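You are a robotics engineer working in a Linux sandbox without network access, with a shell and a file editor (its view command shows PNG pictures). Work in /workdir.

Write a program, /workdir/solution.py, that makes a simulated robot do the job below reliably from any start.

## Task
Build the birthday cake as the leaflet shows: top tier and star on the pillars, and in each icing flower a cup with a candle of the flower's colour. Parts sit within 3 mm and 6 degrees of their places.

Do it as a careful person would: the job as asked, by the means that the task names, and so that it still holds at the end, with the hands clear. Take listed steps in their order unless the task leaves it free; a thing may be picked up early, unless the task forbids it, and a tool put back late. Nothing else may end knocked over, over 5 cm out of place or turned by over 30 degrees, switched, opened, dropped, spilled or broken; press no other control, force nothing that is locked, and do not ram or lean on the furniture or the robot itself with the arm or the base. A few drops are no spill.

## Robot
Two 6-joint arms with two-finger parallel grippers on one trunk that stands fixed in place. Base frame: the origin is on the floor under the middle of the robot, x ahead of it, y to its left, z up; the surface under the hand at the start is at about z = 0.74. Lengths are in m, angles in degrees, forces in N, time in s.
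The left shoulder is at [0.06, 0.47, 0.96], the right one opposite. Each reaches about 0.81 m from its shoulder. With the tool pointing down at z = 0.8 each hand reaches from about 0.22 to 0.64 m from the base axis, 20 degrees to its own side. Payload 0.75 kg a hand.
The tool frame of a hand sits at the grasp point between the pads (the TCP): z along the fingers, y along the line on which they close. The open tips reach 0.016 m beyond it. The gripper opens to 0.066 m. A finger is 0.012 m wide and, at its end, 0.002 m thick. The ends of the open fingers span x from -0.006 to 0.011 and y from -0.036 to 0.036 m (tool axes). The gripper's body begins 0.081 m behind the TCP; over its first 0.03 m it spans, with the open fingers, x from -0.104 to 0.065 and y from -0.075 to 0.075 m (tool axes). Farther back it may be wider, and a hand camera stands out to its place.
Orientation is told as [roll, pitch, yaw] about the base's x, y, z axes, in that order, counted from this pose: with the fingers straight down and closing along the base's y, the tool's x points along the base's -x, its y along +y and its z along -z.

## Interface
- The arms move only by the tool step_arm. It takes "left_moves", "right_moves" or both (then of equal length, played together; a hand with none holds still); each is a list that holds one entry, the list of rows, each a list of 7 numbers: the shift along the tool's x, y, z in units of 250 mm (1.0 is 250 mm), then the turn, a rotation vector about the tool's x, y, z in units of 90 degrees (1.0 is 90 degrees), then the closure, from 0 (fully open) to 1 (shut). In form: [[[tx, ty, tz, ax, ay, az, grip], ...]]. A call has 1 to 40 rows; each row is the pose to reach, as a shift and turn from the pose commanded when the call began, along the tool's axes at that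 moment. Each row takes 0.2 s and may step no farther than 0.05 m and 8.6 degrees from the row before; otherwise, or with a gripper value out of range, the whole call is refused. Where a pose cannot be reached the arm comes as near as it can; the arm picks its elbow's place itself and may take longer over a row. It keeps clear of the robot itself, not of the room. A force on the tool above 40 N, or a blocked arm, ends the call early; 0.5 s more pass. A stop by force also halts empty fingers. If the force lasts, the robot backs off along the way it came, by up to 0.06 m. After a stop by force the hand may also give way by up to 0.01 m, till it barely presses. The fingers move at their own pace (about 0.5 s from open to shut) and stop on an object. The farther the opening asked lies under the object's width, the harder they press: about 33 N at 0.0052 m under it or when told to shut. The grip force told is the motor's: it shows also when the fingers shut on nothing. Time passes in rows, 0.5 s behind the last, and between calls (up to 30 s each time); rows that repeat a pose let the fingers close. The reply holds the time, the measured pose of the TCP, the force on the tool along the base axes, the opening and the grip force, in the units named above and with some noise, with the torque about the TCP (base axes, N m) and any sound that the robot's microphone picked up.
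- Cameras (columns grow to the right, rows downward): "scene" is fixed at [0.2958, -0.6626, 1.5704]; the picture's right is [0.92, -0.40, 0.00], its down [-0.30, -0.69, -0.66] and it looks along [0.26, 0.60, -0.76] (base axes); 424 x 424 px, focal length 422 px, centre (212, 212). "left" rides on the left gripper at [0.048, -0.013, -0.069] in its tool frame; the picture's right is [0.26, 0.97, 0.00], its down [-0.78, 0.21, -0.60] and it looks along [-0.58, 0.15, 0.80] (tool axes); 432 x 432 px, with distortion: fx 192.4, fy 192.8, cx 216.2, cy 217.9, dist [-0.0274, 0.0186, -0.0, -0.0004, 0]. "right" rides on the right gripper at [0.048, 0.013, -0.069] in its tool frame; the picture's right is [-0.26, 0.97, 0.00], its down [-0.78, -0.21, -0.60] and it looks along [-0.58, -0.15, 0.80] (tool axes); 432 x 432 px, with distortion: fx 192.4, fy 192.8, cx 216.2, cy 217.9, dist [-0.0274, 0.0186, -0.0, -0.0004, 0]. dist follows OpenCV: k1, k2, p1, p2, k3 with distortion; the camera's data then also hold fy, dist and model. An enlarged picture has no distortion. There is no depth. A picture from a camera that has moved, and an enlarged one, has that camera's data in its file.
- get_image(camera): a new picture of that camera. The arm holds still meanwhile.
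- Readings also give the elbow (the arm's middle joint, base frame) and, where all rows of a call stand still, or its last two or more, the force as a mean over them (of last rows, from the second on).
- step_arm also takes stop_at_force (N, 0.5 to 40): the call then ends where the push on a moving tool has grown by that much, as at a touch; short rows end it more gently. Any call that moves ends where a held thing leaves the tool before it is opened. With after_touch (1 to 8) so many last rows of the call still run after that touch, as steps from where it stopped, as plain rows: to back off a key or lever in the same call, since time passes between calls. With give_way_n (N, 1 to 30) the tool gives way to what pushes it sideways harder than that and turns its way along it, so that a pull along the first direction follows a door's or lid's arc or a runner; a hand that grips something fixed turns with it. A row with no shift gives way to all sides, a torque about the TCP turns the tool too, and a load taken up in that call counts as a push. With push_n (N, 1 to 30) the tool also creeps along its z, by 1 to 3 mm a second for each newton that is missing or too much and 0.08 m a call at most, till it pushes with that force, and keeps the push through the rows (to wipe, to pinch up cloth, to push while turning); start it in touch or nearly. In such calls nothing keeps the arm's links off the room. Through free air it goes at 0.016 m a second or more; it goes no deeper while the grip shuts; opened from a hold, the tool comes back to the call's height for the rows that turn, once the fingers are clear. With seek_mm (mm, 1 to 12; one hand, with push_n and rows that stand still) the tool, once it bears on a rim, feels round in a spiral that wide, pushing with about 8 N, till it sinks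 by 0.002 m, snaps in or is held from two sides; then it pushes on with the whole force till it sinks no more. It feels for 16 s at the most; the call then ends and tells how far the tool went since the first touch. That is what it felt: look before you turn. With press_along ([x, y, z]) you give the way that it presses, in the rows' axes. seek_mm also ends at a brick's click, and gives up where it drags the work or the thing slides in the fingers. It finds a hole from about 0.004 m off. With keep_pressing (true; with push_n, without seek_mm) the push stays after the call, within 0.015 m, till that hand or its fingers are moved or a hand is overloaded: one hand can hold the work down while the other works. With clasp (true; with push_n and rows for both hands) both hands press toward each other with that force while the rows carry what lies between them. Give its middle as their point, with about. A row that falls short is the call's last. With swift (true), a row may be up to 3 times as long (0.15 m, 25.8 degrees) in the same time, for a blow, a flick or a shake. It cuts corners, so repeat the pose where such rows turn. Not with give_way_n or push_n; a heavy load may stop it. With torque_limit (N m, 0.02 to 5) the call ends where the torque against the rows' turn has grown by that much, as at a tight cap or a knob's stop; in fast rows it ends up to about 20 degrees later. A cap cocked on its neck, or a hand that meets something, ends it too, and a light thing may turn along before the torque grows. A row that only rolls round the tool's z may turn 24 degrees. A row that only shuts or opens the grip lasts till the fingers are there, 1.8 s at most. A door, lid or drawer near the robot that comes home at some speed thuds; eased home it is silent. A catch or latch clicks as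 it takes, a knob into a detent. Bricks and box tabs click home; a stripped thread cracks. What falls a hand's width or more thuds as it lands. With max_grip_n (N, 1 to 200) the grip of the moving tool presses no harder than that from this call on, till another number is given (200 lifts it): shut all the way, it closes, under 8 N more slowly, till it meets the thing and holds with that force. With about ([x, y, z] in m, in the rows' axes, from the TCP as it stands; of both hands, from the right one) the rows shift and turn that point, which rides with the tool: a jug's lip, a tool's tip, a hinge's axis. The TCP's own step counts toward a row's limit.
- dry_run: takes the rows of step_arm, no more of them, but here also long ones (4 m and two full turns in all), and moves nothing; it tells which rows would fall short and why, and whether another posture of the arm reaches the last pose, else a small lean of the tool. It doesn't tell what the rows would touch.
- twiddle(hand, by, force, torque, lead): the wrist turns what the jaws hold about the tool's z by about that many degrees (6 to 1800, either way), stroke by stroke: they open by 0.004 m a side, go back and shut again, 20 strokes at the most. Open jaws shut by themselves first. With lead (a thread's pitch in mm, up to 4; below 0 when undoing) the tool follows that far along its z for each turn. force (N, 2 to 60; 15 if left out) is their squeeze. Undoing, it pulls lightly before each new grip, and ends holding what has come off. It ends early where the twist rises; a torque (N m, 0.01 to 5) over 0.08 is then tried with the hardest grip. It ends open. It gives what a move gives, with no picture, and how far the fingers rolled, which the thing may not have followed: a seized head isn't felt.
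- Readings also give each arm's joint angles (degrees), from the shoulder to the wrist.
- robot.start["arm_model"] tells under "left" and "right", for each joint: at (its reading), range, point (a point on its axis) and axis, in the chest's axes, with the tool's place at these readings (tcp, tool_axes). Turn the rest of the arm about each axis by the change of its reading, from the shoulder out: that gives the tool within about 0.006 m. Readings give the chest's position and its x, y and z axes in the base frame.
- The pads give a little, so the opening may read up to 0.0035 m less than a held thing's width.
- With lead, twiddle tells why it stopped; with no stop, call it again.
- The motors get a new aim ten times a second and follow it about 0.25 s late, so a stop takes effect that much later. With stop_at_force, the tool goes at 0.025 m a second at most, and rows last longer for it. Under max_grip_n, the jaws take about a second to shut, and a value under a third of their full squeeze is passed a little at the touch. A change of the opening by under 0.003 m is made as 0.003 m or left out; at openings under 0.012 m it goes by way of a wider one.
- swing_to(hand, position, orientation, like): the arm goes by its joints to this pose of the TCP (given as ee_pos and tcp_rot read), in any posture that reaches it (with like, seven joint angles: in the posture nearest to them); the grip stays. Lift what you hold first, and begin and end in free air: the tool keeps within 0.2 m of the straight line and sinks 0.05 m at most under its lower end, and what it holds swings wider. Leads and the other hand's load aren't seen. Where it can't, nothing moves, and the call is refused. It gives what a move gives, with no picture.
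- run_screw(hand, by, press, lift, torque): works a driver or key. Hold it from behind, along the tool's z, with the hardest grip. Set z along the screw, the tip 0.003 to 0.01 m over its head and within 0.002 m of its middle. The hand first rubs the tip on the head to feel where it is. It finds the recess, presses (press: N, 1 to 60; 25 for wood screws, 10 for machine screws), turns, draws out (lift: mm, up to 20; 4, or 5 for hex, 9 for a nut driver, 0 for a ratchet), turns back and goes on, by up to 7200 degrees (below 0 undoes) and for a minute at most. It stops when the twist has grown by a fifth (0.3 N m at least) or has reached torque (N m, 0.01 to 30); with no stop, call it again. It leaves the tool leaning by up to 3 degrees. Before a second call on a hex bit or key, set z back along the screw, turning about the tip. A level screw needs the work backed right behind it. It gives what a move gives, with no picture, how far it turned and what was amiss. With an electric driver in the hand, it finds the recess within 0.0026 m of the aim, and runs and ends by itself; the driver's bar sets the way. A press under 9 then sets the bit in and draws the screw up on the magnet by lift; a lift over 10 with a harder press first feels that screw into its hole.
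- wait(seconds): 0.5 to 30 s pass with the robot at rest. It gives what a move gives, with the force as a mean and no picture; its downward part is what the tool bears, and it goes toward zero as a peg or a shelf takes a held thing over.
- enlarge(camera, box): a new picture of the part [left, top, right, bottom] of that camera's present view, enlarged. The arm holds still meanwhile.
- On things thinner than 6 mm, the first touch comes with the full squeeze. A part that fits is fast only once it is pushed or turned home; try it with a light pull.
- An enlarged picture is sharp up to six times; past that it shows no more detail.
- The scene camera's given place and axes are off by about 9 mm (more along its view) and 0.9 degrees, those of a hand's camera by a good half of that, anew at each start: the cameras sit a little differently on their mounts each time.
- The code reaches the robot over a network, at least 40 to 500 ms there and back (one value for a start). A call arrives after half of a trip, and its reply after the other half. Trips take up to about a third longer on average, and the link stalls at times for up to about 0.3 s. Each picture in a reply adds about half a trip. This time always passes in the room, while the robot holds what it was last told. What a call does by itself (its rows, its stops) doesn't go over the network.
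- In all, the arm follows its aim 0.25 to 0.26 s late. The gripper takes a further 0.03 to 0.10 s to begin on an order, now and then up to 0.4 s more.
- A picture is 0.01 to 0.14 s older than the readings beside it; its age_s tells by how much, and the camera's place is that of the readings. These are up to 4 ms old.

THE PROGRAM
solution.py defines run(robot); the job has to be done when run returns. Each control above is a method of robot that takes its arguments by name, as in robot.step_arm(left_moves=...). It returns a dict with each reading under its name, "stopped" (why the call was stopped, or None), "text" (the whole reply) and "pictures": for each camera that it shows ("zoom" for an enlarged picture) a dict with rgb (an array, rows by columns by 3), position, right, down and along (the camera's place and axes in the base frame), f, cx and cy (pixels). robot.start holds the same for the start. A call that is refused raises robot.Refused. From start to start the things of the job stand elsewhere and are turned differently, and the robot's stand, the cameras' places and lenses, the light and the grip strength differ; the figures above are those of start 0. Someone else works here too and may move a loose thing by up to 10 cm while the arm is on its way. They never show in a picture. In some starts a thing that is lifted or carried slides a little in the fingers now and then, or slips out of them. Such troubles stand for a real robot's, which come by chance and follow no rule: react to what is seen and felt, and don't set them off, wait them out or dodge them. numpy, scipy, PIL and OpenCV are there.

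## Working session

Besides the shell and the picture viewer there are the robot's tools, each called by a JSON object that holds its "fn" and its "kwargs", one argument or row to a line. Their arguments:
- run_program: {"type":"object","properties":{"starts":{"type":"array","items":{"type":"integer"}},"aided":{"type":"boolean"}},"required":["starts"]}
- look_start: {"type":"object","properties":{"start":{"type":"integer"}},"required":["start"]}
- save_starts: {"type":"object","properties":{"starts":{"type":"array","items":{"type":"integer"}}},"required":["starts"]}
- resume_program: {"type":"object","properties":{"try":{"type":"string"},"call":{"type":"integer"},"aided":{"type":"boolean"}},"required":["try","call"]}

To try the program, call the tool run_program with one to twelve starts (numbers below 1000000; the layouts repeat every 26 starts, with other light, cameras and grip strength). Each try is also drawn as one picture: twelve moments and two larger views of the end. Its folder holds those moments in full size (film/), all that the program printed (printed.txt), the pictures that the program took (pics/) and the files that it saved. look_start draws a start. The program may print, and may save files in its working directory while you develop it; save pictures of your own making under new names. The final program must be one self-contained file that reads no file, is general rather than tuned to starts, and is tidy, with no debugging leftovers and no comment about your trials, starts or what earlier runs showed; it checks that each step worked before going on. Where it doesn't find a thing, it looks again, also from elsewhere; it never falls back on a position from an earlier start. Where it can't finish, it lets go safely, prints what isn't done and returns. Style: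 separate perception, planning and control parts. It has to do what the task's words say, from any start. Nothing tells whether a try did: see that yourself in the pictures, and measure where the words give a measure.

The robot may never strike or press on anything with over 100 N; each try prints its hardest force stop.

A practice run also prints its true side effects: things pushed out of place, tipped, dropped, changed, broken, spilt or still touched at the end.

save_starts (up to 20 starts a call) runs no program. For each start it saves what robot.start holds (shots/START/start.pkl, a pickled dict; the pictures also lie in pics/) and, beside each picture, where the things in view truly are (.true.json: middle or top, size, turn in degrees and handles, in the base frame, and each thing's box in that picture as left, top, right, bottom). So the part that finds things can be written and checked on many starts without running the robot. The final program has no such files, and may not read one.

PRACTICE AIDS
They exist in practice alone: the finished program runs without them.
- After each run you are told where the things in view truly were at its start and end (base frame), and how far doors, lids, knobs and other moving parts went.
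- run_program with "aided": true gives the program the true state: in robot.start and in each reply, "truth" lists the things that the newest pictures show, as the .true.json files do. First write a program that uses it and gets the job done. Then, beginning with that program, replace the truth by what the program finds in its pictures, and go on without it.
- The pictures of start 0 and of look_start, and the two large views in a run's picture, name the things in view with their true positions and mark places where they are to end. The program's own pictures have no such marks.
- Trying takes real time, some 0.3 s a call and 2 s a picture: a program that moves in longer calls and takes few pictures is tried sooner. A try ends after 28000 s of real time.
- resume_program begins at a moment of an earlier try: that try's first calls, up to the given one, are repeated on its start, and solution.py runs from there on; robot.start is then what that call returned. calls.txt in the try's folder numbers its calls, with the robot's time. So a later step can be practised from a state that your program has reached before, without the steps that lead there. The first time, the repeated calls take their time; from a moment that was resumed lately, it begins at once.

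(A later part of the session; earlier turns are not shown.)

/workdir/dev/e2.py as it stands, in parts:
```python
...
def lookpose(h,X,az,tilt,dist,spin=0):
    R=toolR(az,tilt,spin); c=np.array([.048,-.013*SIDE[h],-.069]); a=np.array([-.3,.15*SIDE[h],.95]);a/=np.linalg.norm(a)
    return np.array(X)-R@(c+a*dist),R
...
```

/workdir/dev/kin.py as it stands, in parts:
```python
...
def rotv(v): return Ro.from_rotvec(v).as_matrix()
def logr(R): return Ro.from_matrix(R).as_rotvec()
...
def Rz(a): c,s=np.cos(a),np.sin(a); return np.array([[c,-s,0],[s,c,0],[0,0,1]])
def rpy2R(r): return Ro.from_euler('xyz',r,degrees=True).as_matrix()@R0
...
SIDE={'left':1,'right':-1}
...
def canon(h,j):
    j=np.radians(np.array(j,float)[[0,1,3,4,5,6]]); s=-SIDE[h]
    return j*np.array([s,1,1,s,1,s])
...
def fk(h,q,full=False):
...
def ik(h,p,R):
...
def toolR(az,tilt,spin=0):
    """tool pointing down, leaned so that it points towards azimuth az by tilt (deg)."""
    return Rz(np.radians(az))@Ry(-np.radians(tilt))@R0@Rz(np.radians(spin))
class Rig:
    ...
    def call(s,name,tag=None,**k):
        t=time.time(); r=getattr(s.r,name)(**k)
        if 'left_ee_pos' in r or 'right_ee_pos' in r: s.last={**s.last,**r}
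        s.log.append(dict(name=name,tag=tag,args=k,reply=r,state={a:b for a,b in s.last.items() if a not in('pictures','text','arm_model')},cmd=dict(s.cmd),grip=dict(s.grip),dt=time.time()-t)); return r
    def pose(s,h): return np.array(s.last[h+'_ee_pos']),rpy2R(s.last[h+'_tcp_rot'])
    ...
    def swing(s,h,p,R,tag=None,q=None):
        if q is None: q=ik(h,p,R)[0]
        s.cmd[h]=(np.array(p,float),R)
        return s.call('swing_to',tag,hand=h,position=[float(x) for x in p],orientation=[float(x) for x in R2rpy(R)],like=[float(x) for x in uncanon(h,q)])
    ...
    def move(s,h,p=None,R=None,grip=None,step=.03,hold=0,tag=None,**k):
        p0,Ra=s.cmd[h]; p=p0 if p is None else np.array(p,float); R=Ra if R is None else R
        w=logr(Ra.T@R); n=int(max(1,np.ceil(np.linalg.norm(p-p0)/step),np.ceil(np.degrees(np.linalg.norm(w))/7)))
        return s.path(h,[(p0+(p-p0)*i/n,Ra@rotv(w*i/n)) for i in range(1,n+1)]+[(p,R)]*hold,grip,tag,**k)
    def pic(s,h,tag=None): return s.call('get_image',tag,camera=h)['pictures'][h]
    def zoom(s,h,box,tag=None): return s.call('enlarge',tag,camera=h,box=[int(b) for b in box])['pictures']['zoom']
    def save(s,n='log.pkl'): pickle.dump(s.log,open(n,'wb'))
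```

```bash
cd /workdir/dev; cat > lg.py <<'E'
import pickle,glob,cv2,numpy as np
def rundir(n=None):
    return sorted(glob.glob(f'/workdir/runs/{n:03d}_*' if n else '/workdir/runs/*'))[-1]
def load(n=None): return pickle.load(open(rundir(n)+'/log.pkl','rb'))
def picof(l): return list(l['reply']['pictures'].values())[0]
def sheet(ims,out,cols=4,size=432,labels=None):
    o=[]
    for n,i in enumerate(ims):
        k=size/max(i.shape[:2]); i=cv2.resize(np.ascontiguousarray(i[...,::-1] if i.ndim==3 else np.dstack([i]*3)),None,fx=k,fy=k,interpolation=cv2.INTER_CUBIC if k>1 else cv2.INTER_AREA)
        c=np.zeros((size,size,3),np.uint8); c[:i.shape[0],:i.shape[1]]=i[:size,:size]
        if labels: cv2.putText(c,str(labels[n]),(3,14),cv2.FONT_HERSHEY_SIMPLEX,0.5,(0,255,255),1)
        o.append(c)
    while len(o)%cols: o.append(np.zeros((size,size,3),np.uint8))
    cv2.imwrite(out,np.vstack([np.hstack(o[i:i+cols]) for i in range(0,len(o),cols)]))
E
python3 -c "
from lg import *
L=load(); Z=[l for l in L if l['name']=='enlarge']
sheet([picof(l)['rgb'] for l in Z],'/tmp/a.png',5,390,[l['tag'] for l in Z])
Z=[l for l in L if l['tag']=='cake'][:8]
sheet([picof(l)['rgb'] for l in Z],'/tmp/b.png',4,432)
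for n in ('enlarge','get_image','swing_to'): print(n,np.mean([l['dt'] for l in L if l['name']==n]))
"
```

```text
enlarge 0.30268985884530203
get_image 0.4328869506716728
swing_to 0.7152697862084232
```

View /tmp/a.png

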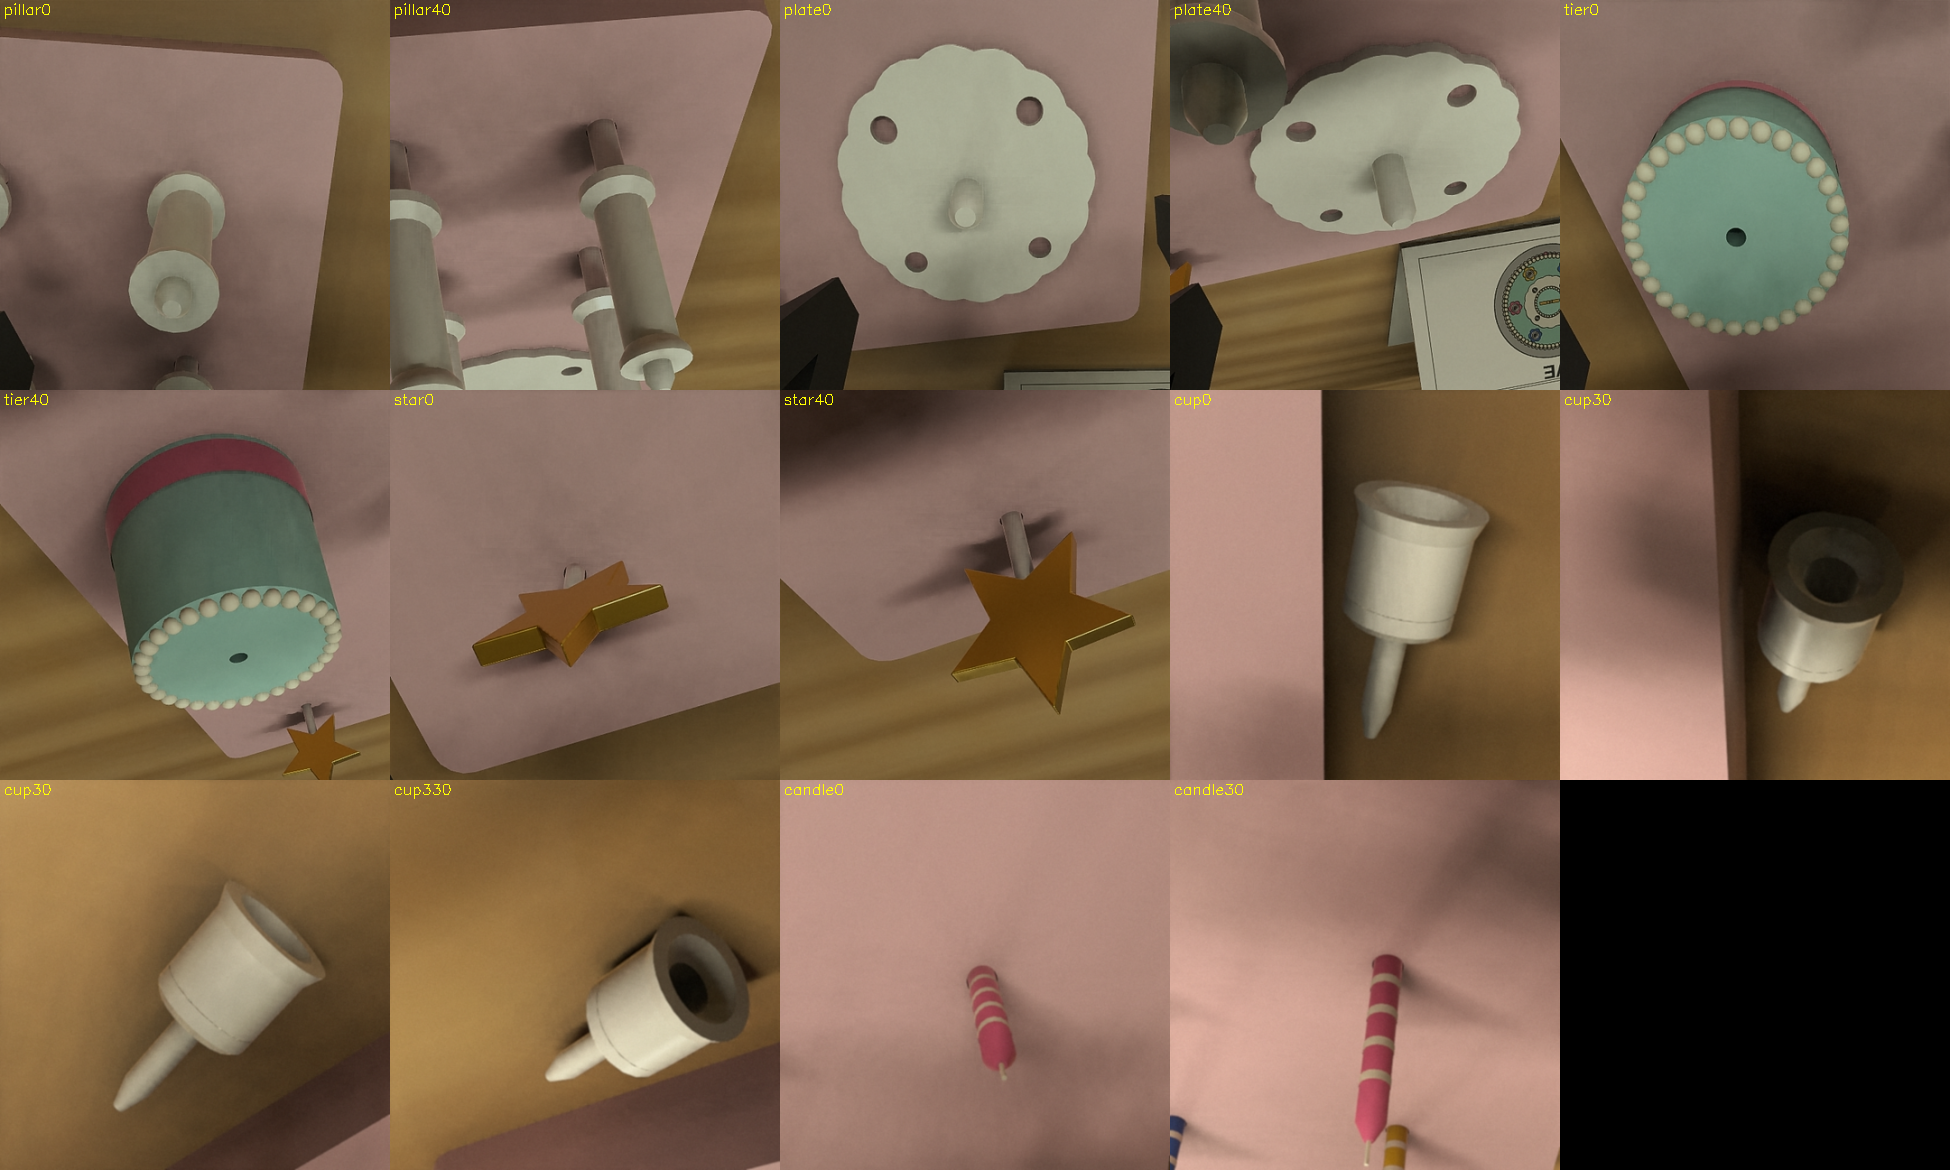

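View /tmp/b.png

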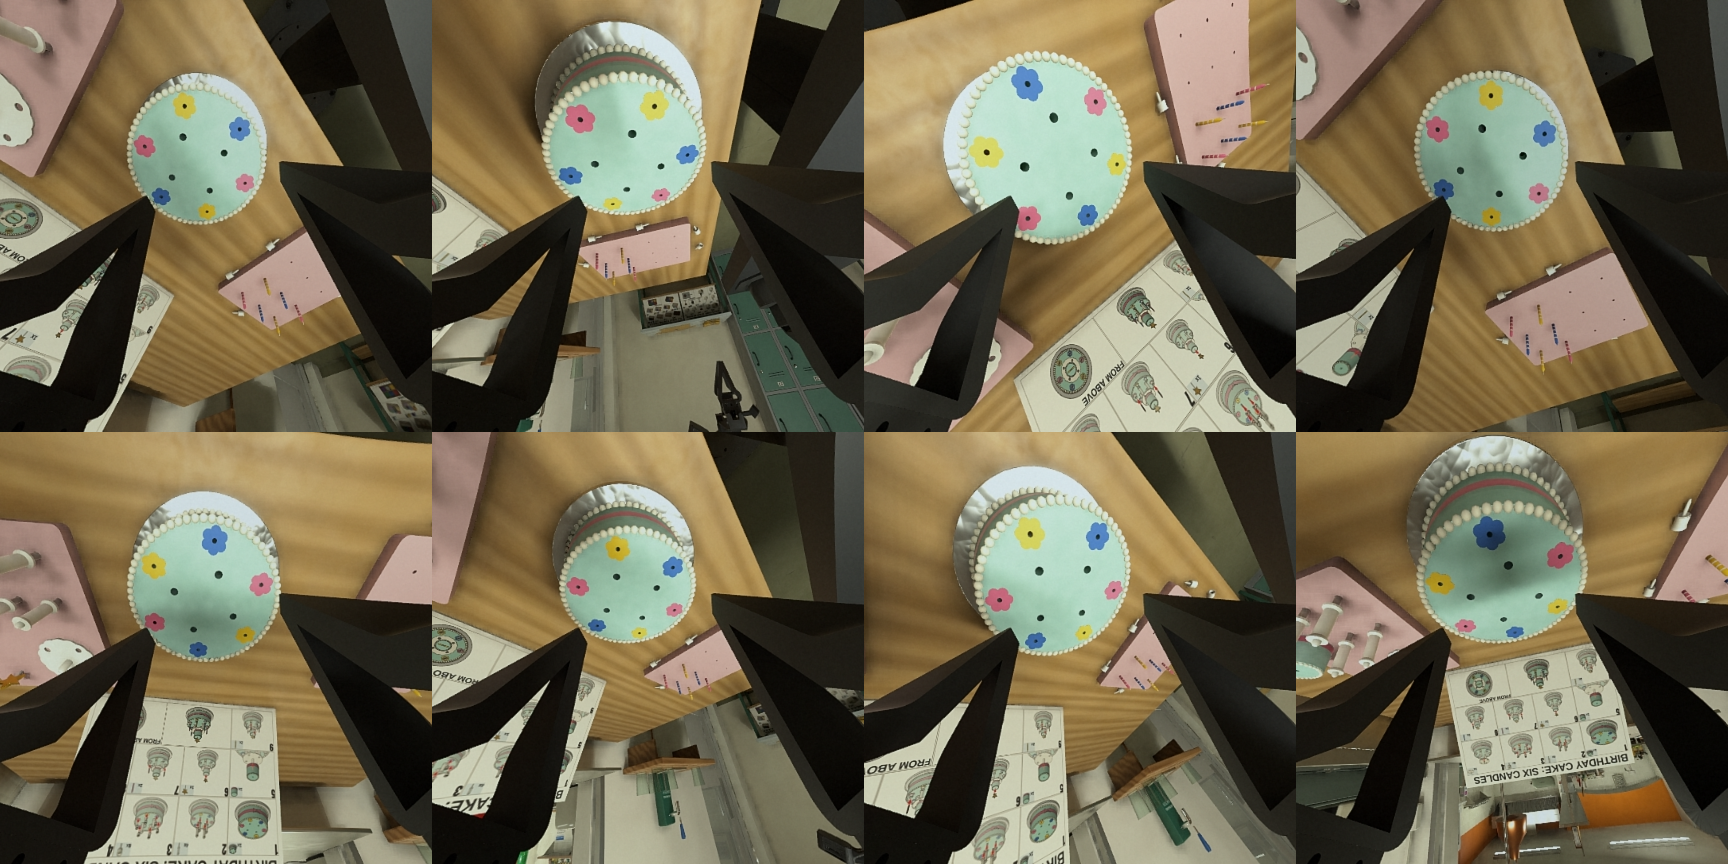

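```bash
cd /workdir/dev; cat > cal1.py <<'E'
from kin import *; from lg import *
from scipy.optimize import least_squares
import itertools
def K(p): return np.array([[p['f'],0,p['cx']],[0,p.get('fy',p['f']),p['cy']],[0,0,1]]),np.array(p.get('dist',np.zeros(5)),float)
def holes(p):
    im=p['rgb'].astype(np.float32); g=im.max(2)
    bg=cv2.morphologyEx(g,cv2.MORPH_CLOSE,cv2.getStructuringElement(cv2.MORPH_ELLIPSE,(15,15)))
    d=(bg-g)/(bg+10)
    n,lab,st,ce=cv2.connectedComponentsWithStats((d>.35).astype(np.uint8))
    hsv=cv2.cvtColor(p['rgb'],cv2.COLOR_RGB2HSV)
    mint=((hsv[...,0]>50)&(hsv[...,0]<95)&(hsv[...,1]>25)&(hsv[...,2]>70)).astype(np.uint8)
    n2,l2,s2,_=cv2.connectedComponentsWithStats(mint); k=1+np.argmax(s2[1:,4])
    hull=np.zeros_like(mint); cv2.fillConvexPoly(hull,cv2.convexHull(np.argwhere(l2==k)[:,::-1].astype(np.int32)),1)
    out=[]
    for i in range(1,n):
        x,y=ce[i]
        if 3<st[i,4]<150 and hull[int(y),int(x)]:
            m=cv2.dilate((lab==i).astype(np.uint8),np.ones((3,3)))>0; w=np.clip(d-.08,0,.5)*m
            yy,xx=np.nonzero(m); ring=(cv2.dilate(m.astype(np.uint8),np.ones((3,3)))>0)&~m
            col=np.median(im[ring],0)
            out.append((np.sum(xx*w[m])/w.sum(),np.sum(yy*w[m])/w.sum(),*col))
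    return np.array(out)
def model(rf=.066,rp=.036,ap=45,af=0):
    a=np.radians(af+60*np.arange(6)); b=np.radians(ap+90*np.arange(4))
    return np.vstack([np.c_[rf*np.cos(a),rf*np.sin(a),0*a],np.c_[rp*np.cos(b),rp*np.sin(b),0*b]])
if __name__=='__main__':
    L=[l for l in load(5) if l['tag']=='cake']
    yaw=np.radians(116); c=np.array([.392,-.1,.822])
    for l in L[:4]:
        p=picof(l); H=holes(p); k,d=K(p); u=cv2.undistortPoints(H[:,None,:2].copy(),k,d)[:,0]
        R=np.array([p['right'],p['down'],p['along']]).T; ray=np.c_[u,np.ones(len(u))]@R.T
        X=p['position']+ray*((c[2]-p['position'][2])/ray[:,2])[:,None]
        print(len(H),(X.mean(0)-c)*1000); X=(X-X.mean(0))@Rz(yaw)
        print(np.c_[np.hypot(X[:,0],X[:,1])*1000,np.degrees(np.arctan2(X[:,1],X[:,0])),H[:,2:]].round(1))
E
python3 cal1.py
```

```text
10 [ 8.4432 -2.9643 -0.    ]
[[  65.5  122.4  200.   187.    73. ]
 [  65.8   62.8   88.   131.   186.5]
 [  36.5  137.4  159.5  196.5  173. ]
 [  66.1 -176.8  178.5   93.   110. ]
 [  37.    48.2  177.   209.5  192. ]
 [  36.8 -131.9  130.5  163.   142.5]
 [  65.3    3.5  198.   128.   145. ]
 [  36.3  -41.7  150.   185.5  162. ]
 [  66.8 -116.8   50.5   82.   127. ]
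 [  65.7  -57.1  188.   164.    43. ]]
10 [ 12.9107 -10.5306  -0.    ]
[[  68.2  114.5  214.   213.   101. ]
 [  56.6  176.1  201.   109.   129. ]
 [  37.9  121.6  185.   220.5  202. ]
 [  73.7   63.3   84.   133.5  197. ]
 [  24.9 -131.3  170.   209.   185.5]
 [  45.8   51.3  186.   222.   204. ]
 [  54.6 -112.4   67.   113.   173. ]
 [  35.6  -24.4  184.   221.   201. ]
 [  71.4  -84.9  171.5  201.5  175.5]
 [  60.9  -47.2  212.   206.    83. ]]
11 [ -1.4221 -12.6643  -0.    ]
[[  63.8   58.9   92.5  140.   201. ]
 [  66.7    2.2  215.   138.   157. ]
 [  37.6   41.5  190.   226.   208. ]
 [  58.9  119.4  215.   216.   105. ]
 [  39.8  -38.3  188.   224.   205. ]
 [  30.2  133.3  191.   225.   208. ]
 [  67.4  -53.8  214.   209.    86. ]
 [  33.6 -122.1  182.   220.   200. ]
 [  53.6  160.6  187.5  223.   205. ]
 [  64.  -111.    70.   116.   174. ]
 [  58.2 -174.1  198.   108.   125.5]]
11 [15.2542 -1.42   -0.    ]
[[  70.2  117.8  186.5  172.    61.5]
 [  39.7  127.8  144.   178.   156. ]
 [  63.7  177.2  171.    89.5  106.5]
 [  72.8   63.2   81.   120.5  173. ]
 [  43.5   51.1  162.   194.   177.5]
 [  30.5 -136.8  121.   152.   131.5]
 [  59.9 -117.8   43.    71.   113. ]
 [  34.7  -30.9  127.   159.5  139. ]
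 [  68.7    8.4  186.   120.   136. ]
 [  69.5 -111.2   43.5   70.    99. ]
 [  62.   -51.9  168.   143.    34.5]]
```

```bash
cd /workdir/dev; cat > cal2.py <<'E'
from cal1 import *
def campose(p): return np.array(p['position']),Ro.from_matrix(np.array([p['right'],p['down'],p['along']]).T).as_matrix()
def match(p,c,yaw):
    H=holes(p); k,d=K(p)
    if len(H)<7: return None
    u=cv2.undistortPoints(H[:,None,:2].copy(),k,d)[:,0]; o,R=campose(p); ray=np.c_[u,np.ones(len(u))]@R.T
    X=o+ray*((c[2]-o[2])/ray[:,2])[:,None]; M=model(rp=.0368)@Rz(yaw).T+c
    best=None
    for i in range(len(X)):
        for j in range(6):
            t=X[i]-M[j]
            if np.linalg.norm(t)>.04: continue
            D=np.linalg.norm(X[:,None]-t-M[None],axis=2); sc=np.minimum(D.min(0),.012).sum()
            if best is None or sc<best[0]: best=(sc,D)
    D=best[1]; idx=D.argmin(0); ok=D.min(0)<.012
    for it in range(4):
        if ok.sum()<6: return None
        _,rv,tv=cv2.solvePnP(M[ok],u[idx[ok]],np.eye(3),None,cv2.Rodrigues(R.T)[0],(-R.T@o).reshape(3,1),True)
        pr=cv2.projectPoints(M,rv,tv,np.eye(3),None)[0][:,0]; D=np.linalg.norm(u[:,None]-pr[None],axis=2)*192; idx=D.argmin(0); ok=D.min(0)<[3,2,1,1][it]
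    Rc=cv2.Rodrigues(rv)[0].T; oc=-Rc@tv[:,0]
    return np.nonzero(ok)[0],u[idx[ok]],oc,Rc
if __name__=='__main__':
    L=[l for l in load(5) if l['tag']=='cake']; yaw=np.radians(116); c=np.array([.392,-.1,.822]); obs=[]
    for l in L:
        m=match(picof(l),c,yaw)
        if m is None or len(m[0])<8: continue
        o,R=campose(picof(l)); obs.append((l,m))
    print(len(obs))
    def res(x):
        M=model(.066,x[0],45+x[1])@Rz(yaw).T+c; M[6:,2]+=x[2]; r=[]
        for i,(l,(ids,u,oc,Rc)) in enumerate(obs):
            y=x[6+6*i:12+6*i]; P=(M[ids]-oc-y[:3])@(Rc@rotv(y[3:])); r.append(((P[:,:2]/P[:,2:]*(1+x[3])+x[4:6]/192-u)*192).ravel())
        return np.concatenate(r)
    s=least_squares(res,np.r_[.0368,0,0,0,0,0,np.zeros(6*len(obs))],x_scale='jac'); print(s.x[:6],np.std(s.fun))
    pickle.dump([(l['state'],l['cmd'],campose(picof(l)),m) for l,m in obs],open('obs5.pkl','wb'))
    for l,(ids,u,oc,Rc) in obs[:25]:
        o,R=campose(picof(l)); Rt=rpy2R(l['state']['right_tcp_rot'])
        print(np.degrees(canon('right',l['state']['right_joint angles'])).round(0),((oc-o)*1000).round(1),np.degrees(logr(Rc@R.T)).round(1),np.degrees(Rt.T@logr(Rc@R.T)).round(1))
E
python3 cal2.py
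```

```text
46
[ 0.0368  0.0026 -0.0004  0.0013 -0.3656 -0.2054] 0.05009636030686061
[ 51.  30.  60.  -2.  96. -13.] [ 0.1 -0.2  3.4] [ 1.3  2.4 -2.7] [-3.  -0.2  2.3]
[ 37.  14.  95.  16.  65. -67.] [-2.4 -0.4  2.6] [ 1.8  2.5 -3.2] [-1.3 -2.2  3.6]
[32. 18. 98. 36. 57. 20.] [6.  0.3 7.5] [ 1.8  2.7 -3. ] [-2.1  1.   3.8]
[ 53.  40.  47.  -5. 105. -23.] [-0.7 -0.6  2. ] [ 1.1  2.  -2.7] [-2.8 -0.6  2.1]
[53. 24. 76. -2. 79. 30.] [1.5 0.8 4.3] [ 1.6  2.3 -3.1] [-2.3  1.6  3.2]
[ 45.   2. 106.   7.  58. -24.] [-1.6  0.6  3.6] [ 2.   2.7 -3.2] [-2.3 -0.8  4. ]
[ 36.  15.  95.  23.  65. -23.] [0.4 1.4 5.5] [ 1.7  2.5 -3. ] [-2.3 -0.8  3.5]
[ 65.  16.  97. -26.  57.  74.] [ 2.4 -1.2  4. ] [ 2.2  2.3 -3.4] [-0.7  2.2  4. ]
[ 54.   9. 103. -10.  54. -16.] [-2.5 -0.6  1.4] [ 1.9  2.5 -3.5] [-2.2 -0.4  4.1]
[ 52.  35.  63.  -5.  90. -30.] [-1.4 -0.6  2. ] [ 1.3  2.2 -3.1] [-2.8 -1.   2.6]
[52. 32. 71. -3. 78. 58.] [ 3.5 -0.5  4.7] [ 1.8  2.2 -3.1] [-1.5  2.5  3.1]
[  45.   32.   57.   -1.   97. -103.] [-2.8 -4.7  0.7] [ 1.4  1.8 -2.6] [ 0.2 -2.6  2.4]
[  16.   17.  104.   45.   69. -111.] [-1.2 -0.7  4.1] [ 1.9  2.2 -3. ] [ 0.8 -2.5  3.3]
[52. 11. 96. -1. 64.  4.] [-0.4  0.5  3.5] [ 1.9  2.6 -3.3] [-2.7  0.3  3.7]
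[ 23.   4. 121.  50.  40. 159.] [ 1.7 -6.5  0.9] [ 2.3  2.2 -3.2] [1.5 0.6 4.2]
[ 21.   8. 107.  47.  65.  11.] [ 6.8 -0.6  7.9] [ 2.1  2.6 -2.8] [-2.5  0.6  3.5]
[ 56.  35.  52. -11. 104. -49.] [-1.3 -1.8  1. ] [ 1.1  2.1 -2.6] [-2.4 -1.6  2. ]
[ 44.  14.  87.   6.  75. -45.] [-2.  -0.3  2.5] [ 1.7  2.5 -3. ] [-2.3 -1.6  3.2]
[59. 14. 88. -8. 70. 41.] [-0.4  0.1  3.4] [ 1.9  2.1 -3.2] [-1.8  1.4  3.6]
[ 70.  20.  88. -27.  70.  85.] [ 2.6 -1.5  3.2] [ 1.9  2.1 -3.2] [-0.1  2.4  3.6]
[ 72.  21.  96. -37.  62.  94.] [ 2.9 -1.5  2.9] [ 2.   1.9 -3.5] [0.3 2.1 3.9]
[ 39.  20.  91.  14.  67. -69.] [-2.4 -0.7  2.4] [ 1.5  2.5 -3.3] [-1.3 -2.2  3.6]
[ 52.  32.  62.  -6.  95. -42.] [-1.5 -1.5  1.5] [ 1.3  2.3 -2.8] [-2.6 -1.5  2.4]
[ 48.   2. 123.   8.  26. -14.] [-0.   1.   3.3] [ 2.2  2.7 -3.6] [-1.3 -0.3  4.8]
[ 53.   3. 115. -15.  33. 163.] [ 7.4 -8.2  2.2] [ 2.3  2.7 -3.6] [1.4 0.1 4.9]
```

```bash
cd /workdir/dev; cat > cal3.py <<'E'
from cal1 import *
obs=pickle.load(open('obs5.pkl','rb')); h='right'; c=np.array([.392,-.1,.822]); yaw=np.radians(116)
D=[]
for st,cmd,(o,R),(ids,u,oc,Rc) in obs:
    p=np.array(st[h+'_ee_pos']); Rt=rpy2R(st[h+'_tcp_rot']); q=canon(h,st[h+'_joint angles'])
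    D.append(dict(q=q,o=o,R=R,p=p,Rt=Rt,ids=ids,u=u+.5/192,qc=min(ik(h,*cmd[h]),key=lambda a:abs(a-q).sum())))
mo=np.mean([d['Rt'].T@(d['o']-d['p']) for d in D],0); mR=Ro.from_matrix([d['Rt'].T@d['R'] for d in D]).mean().as_matrix()
print(mo,mR)
for d in D:
    M=model(.066,.03677)@Rz(yaw).T+c
    _,rv,tv=cv2.solvePnP(M[d['ids']],d['u'],np.eye(3),None,cv2.Rodrigues(d['R'].T)[0],(-d['R'].T@d['o']).reshape(3,1),True)
    d['Rc']=cv2.Rodrigues(rv)[0].T; d['oc']=-d['Rc']@tv[:,0]
    d['Rt']=d['R']@mR.T; d['p']=d['o']-d['Rt']@mo; d['q']=min(ik(h,d['p'],d['Rt']),key=lambda a:abs(a-d['q']).sum())
def grav(q):
    p,R,ax,pt=fk(h,q,True); E=pt[2];W=pt[3]
    ms=[(.8,(pt[1]+E)/2,1),(.7,(E+W)/2,3),(.9,W+R@np.array([-.01,0,.09]),5)]
    return np.array([sum(ax[j]@np.cross(x-pt[j],[0,0,-9.81*m]) for m,x,k in ms if k>=j) for j in range(6)])
for d in D: d['g']=grav(d['q'])
def fit(name,n,f):
    def res(x):
        r=[]
        for d in D:
            p,R=f(d,x[7:]); o=p+R@(mo+x[:3]); Rc=R@mR@rotv(x[3:6])
            oc=c+(d['oc']-c)*(1+x[6])
            r.append(np.r_[((o+Rc@d['Rc'].T@(c-oc))-c)*1000,np.degrees(logr(Rc@d['Rc'].T))*2])
        return np.r_[np.ravel(r),x*.3]
    s=least_squares(res,np.zeros(7+n)); r=s.fun[:6*len(D)].reshape(-1,6)
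    print(name,'rms mm',r[:,:3].std(0).round(2),'deg',(r[:,3:].std(0)/2).round(2),'\n mount',(s.x[:3]*1000).round(1),np.degrees(s.x[3:6]).round(2),'scale',s.x[6].round(4),'\n',(s.x[7:]*1000).round(1)); return r
fit('const',6,lambda d,x:(d['p']+x[:3],rotv(x[3:6])@d['Rt']))
fit('joint',6,lambda d,x:fk(h,d['q']+x))
def f(d,x):
    p,R=fk(h,d['q']+x[:6]); return rotv(x[6:9])@(p-c)+c+x[9:12],rotv(x[6:9])@R
fit('joint+base',12,f)
def f(d,x):
    p,R=fk(h,d['q']+x[:6]+x[12:18]*d['g']); return p+x[9:12],rotv(x[6:9])@R
fit('joint+flex+const',18,f)
def f(d,x):
    p,R=fk(h,d['q']+x[:6]+x[12:18]*d['g']+x[18:24]*np.sign(d['qc']-d['q'])); return p+x[9:12],rotv(x[6:9])@R
fit('joint+flex+const+lash',24,f)
def f(d,x):
    a=np.r_[1,d['p']-c]; y=x.reshape(6,4)@a; return d['p']+y[:3],rotv(y[3:])@d['Rt']
fit('linear in p',24,f)
def f(d,x):
    a=np.r_[1,d['q']-D[0]['q']]; y=x.reshape(6,7)@a; return d['p']+y[:3],rotv(y[3:])@d['Rt']
fit('linear in q',42,f)
E
python3 cal3.py
```

```text
[ 0.0476  0.0128 -0.068 ] [[-0.2555 -0.7756 -0.5773]
 [ 0.9668 -0.2048 -0.1527]
 [ 0.0002 -0.5971  0.8021]]
const rms mm [1.22 1.03 1.31] deg [0.44 0.49 0.3 ] 
 mount [-3.5 -0.3  8.4] [ 0.41  0.35 -0.96] scale -0.0233 
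 [ -0.1  -3.    5.9  38.2  44.4 -73.7]
joint rms mm [0.24 0.33 0.31] deg [0.14 0.15 0.08] 
 mount [-1.4  0.7 -0.4] [ 0.24 -0.37  0.93] scale 0.0007 
 [-14.7  -5.2   0.8  41.9   8.1  17.2]
joint+base rms mm [0.17 0.15 0.13] deg [0.08 0.11 0.05] 
 mount [-1.8  1.4  0.3] [ 0.23 -0.58  0.9 ] scale 0.0005 
 [-6.2 -2.7 -3.4 40.1  7.9 18.7  3.3  5.6 -4.4  1.7 -3.7  0.3]
joint+flex+const rms mm [0.17 0.15 0.14] deg [0.08 0.11 0.06] 
 mount [-1.7  1.5 -0.3] [ 0.23 -0.56  0.86] scale 0.0014 
 [-5.7 -7.7 -1.2 36.7  8.1 18.   4.2  9.  -7.2  2.4 -3.5 -0.9  0.   0.3 -0.3 -1.3 -0.7  0.7]
joint+flex+const+lash rms mm [0.16 0.15 0.14] deg [0.08 0.11 0.05] 
 mount [-1.7  1.5 -0.3] [ 0.23 -0.56  0.86] scale 0.0013 
 [-5.6 -3.9 -0.7 36.7  8.  18.   4.3  8.9 -7.2  2.4 -3.5 -0.8 -0.   0.3 -0.4 -1.4 -0.7  0.9  0.   3.9 -0.  -0.  -0.  -0.2]
linear in p rms mm [0. 0. 0.] deg [0.08 0.15 0.15] 
 mount [-47.5 -12.7  67.8] [ 0.27 -0.79  1.25] scale -0.9964 
 [   0.  -996.3   -0.1   -0.1   -0.     0.1 -996.3    0.1    0.     0.1   -0.1 -996.3   28.4   50.7  -99.7   -9.7   28.7  -35.7   70.4   52.1  -43.3  142.4   78.5  141.8]
linear in q rms mm [0.35 0.38 0.38] deg [0.12 0.13 0.13] 
 mount [-0.4  1.1  2.8] [ 0.31  0.27 -0.53] scale 0.0267 
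 [ -2.4 -14.    7.    1.2  -1.5  -2.1  -0.1  -1.    3.3  -5.1  -8.9   1.9  -1.9  -0.1  11.2  -7.7 -10.9  -5.4   0.3   2.    0.1  25.2  14.    7.2  13.1   2.6  -7.1  -0.5  34.7  -5.7 -32.7 -16.6   5.7
 -13.8  -0.2 -59.3 -12.6  -2.1  -4.9  -0.1  10.2   0.1]
```

```bash
cd /workdir/dev; python3 - <<'E'
s=open('e2.py').read(); open('common.py','w').write(s[:s.index('def run')])
E
cat > e3.py <<'E'
def lookat(h,X,frm,roll):
    """tool pose whose camera sits at frm and looks at X"""
    mR=np.array([[.2555*SIDE[h],-.7756,-.5773],[.9668,.2048*SIDE[h],.1527*SIDE[h]],[0,-.5971,.8021]]); mR=Ro.from_matrix(mR).as_matrix()
    z=np.array(X)-frm; z/=np.linalg.norm(z); x=np.cross(z,[0.01,0.02,1.]); x/=np.linalg.norm(x)
    R=np.c_[x,np.cross(z,x),z]@Rz(np.radians(roll))@mR.T
    return frm-R@np.array([.0476,-.0128*SIDE[h],-.068]),R
def run(robot):
    g=Rig(robot); T={}
    for t in robot.start['truth']: T.setdefault(t['name'],[]).append(np.array(t['centre']))
    c=T['iced birthday cake'][0].copy(); c[2]=.822
    rng=np.random.default_rng(0)
    for h in SIDE: g.swing(h,[.3,.45*SIDE[h],1.05],toolR(0,0))
    for h in SIDE:
        n=0
        while n<45:
            az=-50*SIDE[h]+rng.uniform(-90,90);tilt=rng.uniform(-10,70);spin=rng.uniform(-170,170) if tilt>35 or n%2 else 0
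            p,R=lookpose(h,c,az,tilt,rng.uniform(.17,.26),spin)
            Q=ik(h,p,R)
            if not Q or p[2]<.885 or (p+R@[-.1,0,-.1])[2]<.9 or (p+R@[.048,0,-.069])[2]<.93 or Q[0][2]<np.radians(25): continue
            if (p+R@[-.1,0,-.1])[0]>.55: continue
            try: g.swing(h,p,R,q=Q[rng.integers(len(Q))])
            except robot.Refused as e: continue
            g.pic(h,'cake'); n+=1
        g.swing(h,[.3,.45*SIDE[h],1.05],toolR(0,0))
    for h in SIDE:
        g.swing(h,[.42,.02*SIDE[h],.9],toolR(-50*SIDE[h],0))
        for gr in (0,.3,.6,.8,1):
            g.move(h,grip=gr,hold=5); g.pic(h,f'fing{gr}'); g.zoom(h,[130,100,310,280],f'fing{gr}')
        g.move(h,grip=0,hold=5)
        g.swing(h,[.3,.45*SIDE[h],1.05],toolR(0,0))
    X=np.array([.33,.0,.98])
    for gr in (1,0):
      for spin in (0,45,90,135,170,-45,-90,-135):
        g.swing('right',X,toolR(60,0,spin)); g.move('right',grip=gr,hold=5)
        p,R=lookat('left',X+[0,0,.07],X+[-.05,.27,.09],180); Q=ik('left',p,R)
        if gr==1 and spin==0: g.swing('left',p,R)
        g.pic('left',f'grip{gr}_{spin}'); g.zoom('left',[116,118,316,318],f'grip{gr}_{spin}')
    g.save()
E
cat kin.py common.py e3.py > ../solution.py
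```

```text
(no output)
```

{"fn": "run_program", "kwargs": {
  "starts": [5],
  "aided": true
}}

```text
start 5: the program ran to its end; ended at 443 s after 285 calls; force stops 0; side effects: none; picture: runs/006_start5/film.png
truly, at the start (base frame, m): iced birthday cake middle [0.394, 0.02, 0.781], turned 62.0 degrees; spiked pillar middle [0.269, -0.211, 0.789], turned -87.0 degrees; spiked pillar middle [0.328, -0.208, 0.789], turned -87.0 degrees; spiked pillar middle [0.272, -0.266, 0.789], turned -87.0 degrees; spiked pillar middle [0.332, -0.263, 0.789], turned -87.0 degrees; separator plate middle [0.445, -0.231, 0.774], turned -87.0 degrees; small top tier middle [0.331, -0.34, 0.784], turned -87.0 degrees; gold star topper middle [0.481, -0.329, 0.774], turned -87.0 degrees; candle cup middle [0.615, 0.409, 0.747], turned -61.0 degrees; pink striped candle middle [0.43, 0.415, 0.773], turned -90.0 degrees; candle cup middle [0.221, 0.505, 0.747], turned -160.0 degrees; blue striped candle middle [0.495, 0.35, 0.773], turned -90.0 degrees; candle cup middle [0.356, 0.472, 0.747], turned -88.0 degrees; yellow striped candle middle [0.43, 0.285, 0.773], turned -90.0 degrees; candle cup middle [0.553, 0.308, 0.747], turned 117.0 degrees; pink striped candle middle [0.495, 0.285, 0.773], turned -90.0 degrees
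truly, at the end (base frame, m): iced birthday cake middle [0.394, 0.02, 0.781], turned 62.0 degrees; spiked pillar middle [0.269, -0.211, 0.789], turned -87.0 degrees; spiked pillar middle [0.328, -0.208, 0.789], turned -87.0 degrees; spiked pillar middle [0.272, -0.266, 0.789], turned -87.0 degrees; spiked pillar middle [0.332, -0.263, 0.789], turned -87.0 degrees; separator plate middle [0.445, -0.231, 0.774], turned -87.0 degrees; small top tier middle [0.331, -0.34, 0.784], turned -87.0 degrees; gold star topper middle [0.481, -0.329, 0.774], turned -87.0 degrees; candle cup middle [0.615, 0.409, 0.747], turned -61.0 degrees; candle cup middle [0.553, 0.308, 0.747], turned 117.0 degrees; pink striped candle middle [0.495, 0.285, 0.773], turned -90.0 degrees; candle cup middle [0.186, 0.332, 0.747], turned 49.0 degrees; candle cup middle [0.338, 0.197, 0.755], turned 112.0 degrees; pink pillar board middle [0.377, -0.275, 0.75], turned -87.0 degrees; pink candle board middle [0.395, 0.35, 0.75], turned -90.0 degrees; birthday cake leaflet middle [0.695, -0.087, 0.873], turned -76.0 degrees
```

```bash
cd /workdir/dev; python3 -c "
from lg import *
L=load(); Z=[l for l in L if l['name']=='enlarge' and l['tag'].startswith('fing')]
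sheet([picof(l)['rgb'] for l in Z],'/tmp/a.png',5,390,[l['tag']+str(l['state'][l['args']['camera']+'_opening']) for l in Z])
Z=[l for l in L if l['name']=='enlarge' and l['tag'].startswith('grip')]
sheet([picof(l)['rgb'] for l in Z],'/tmp/b.png',4,432,[l['tag'] for l in Z])
"
```

```text
(no output)
```

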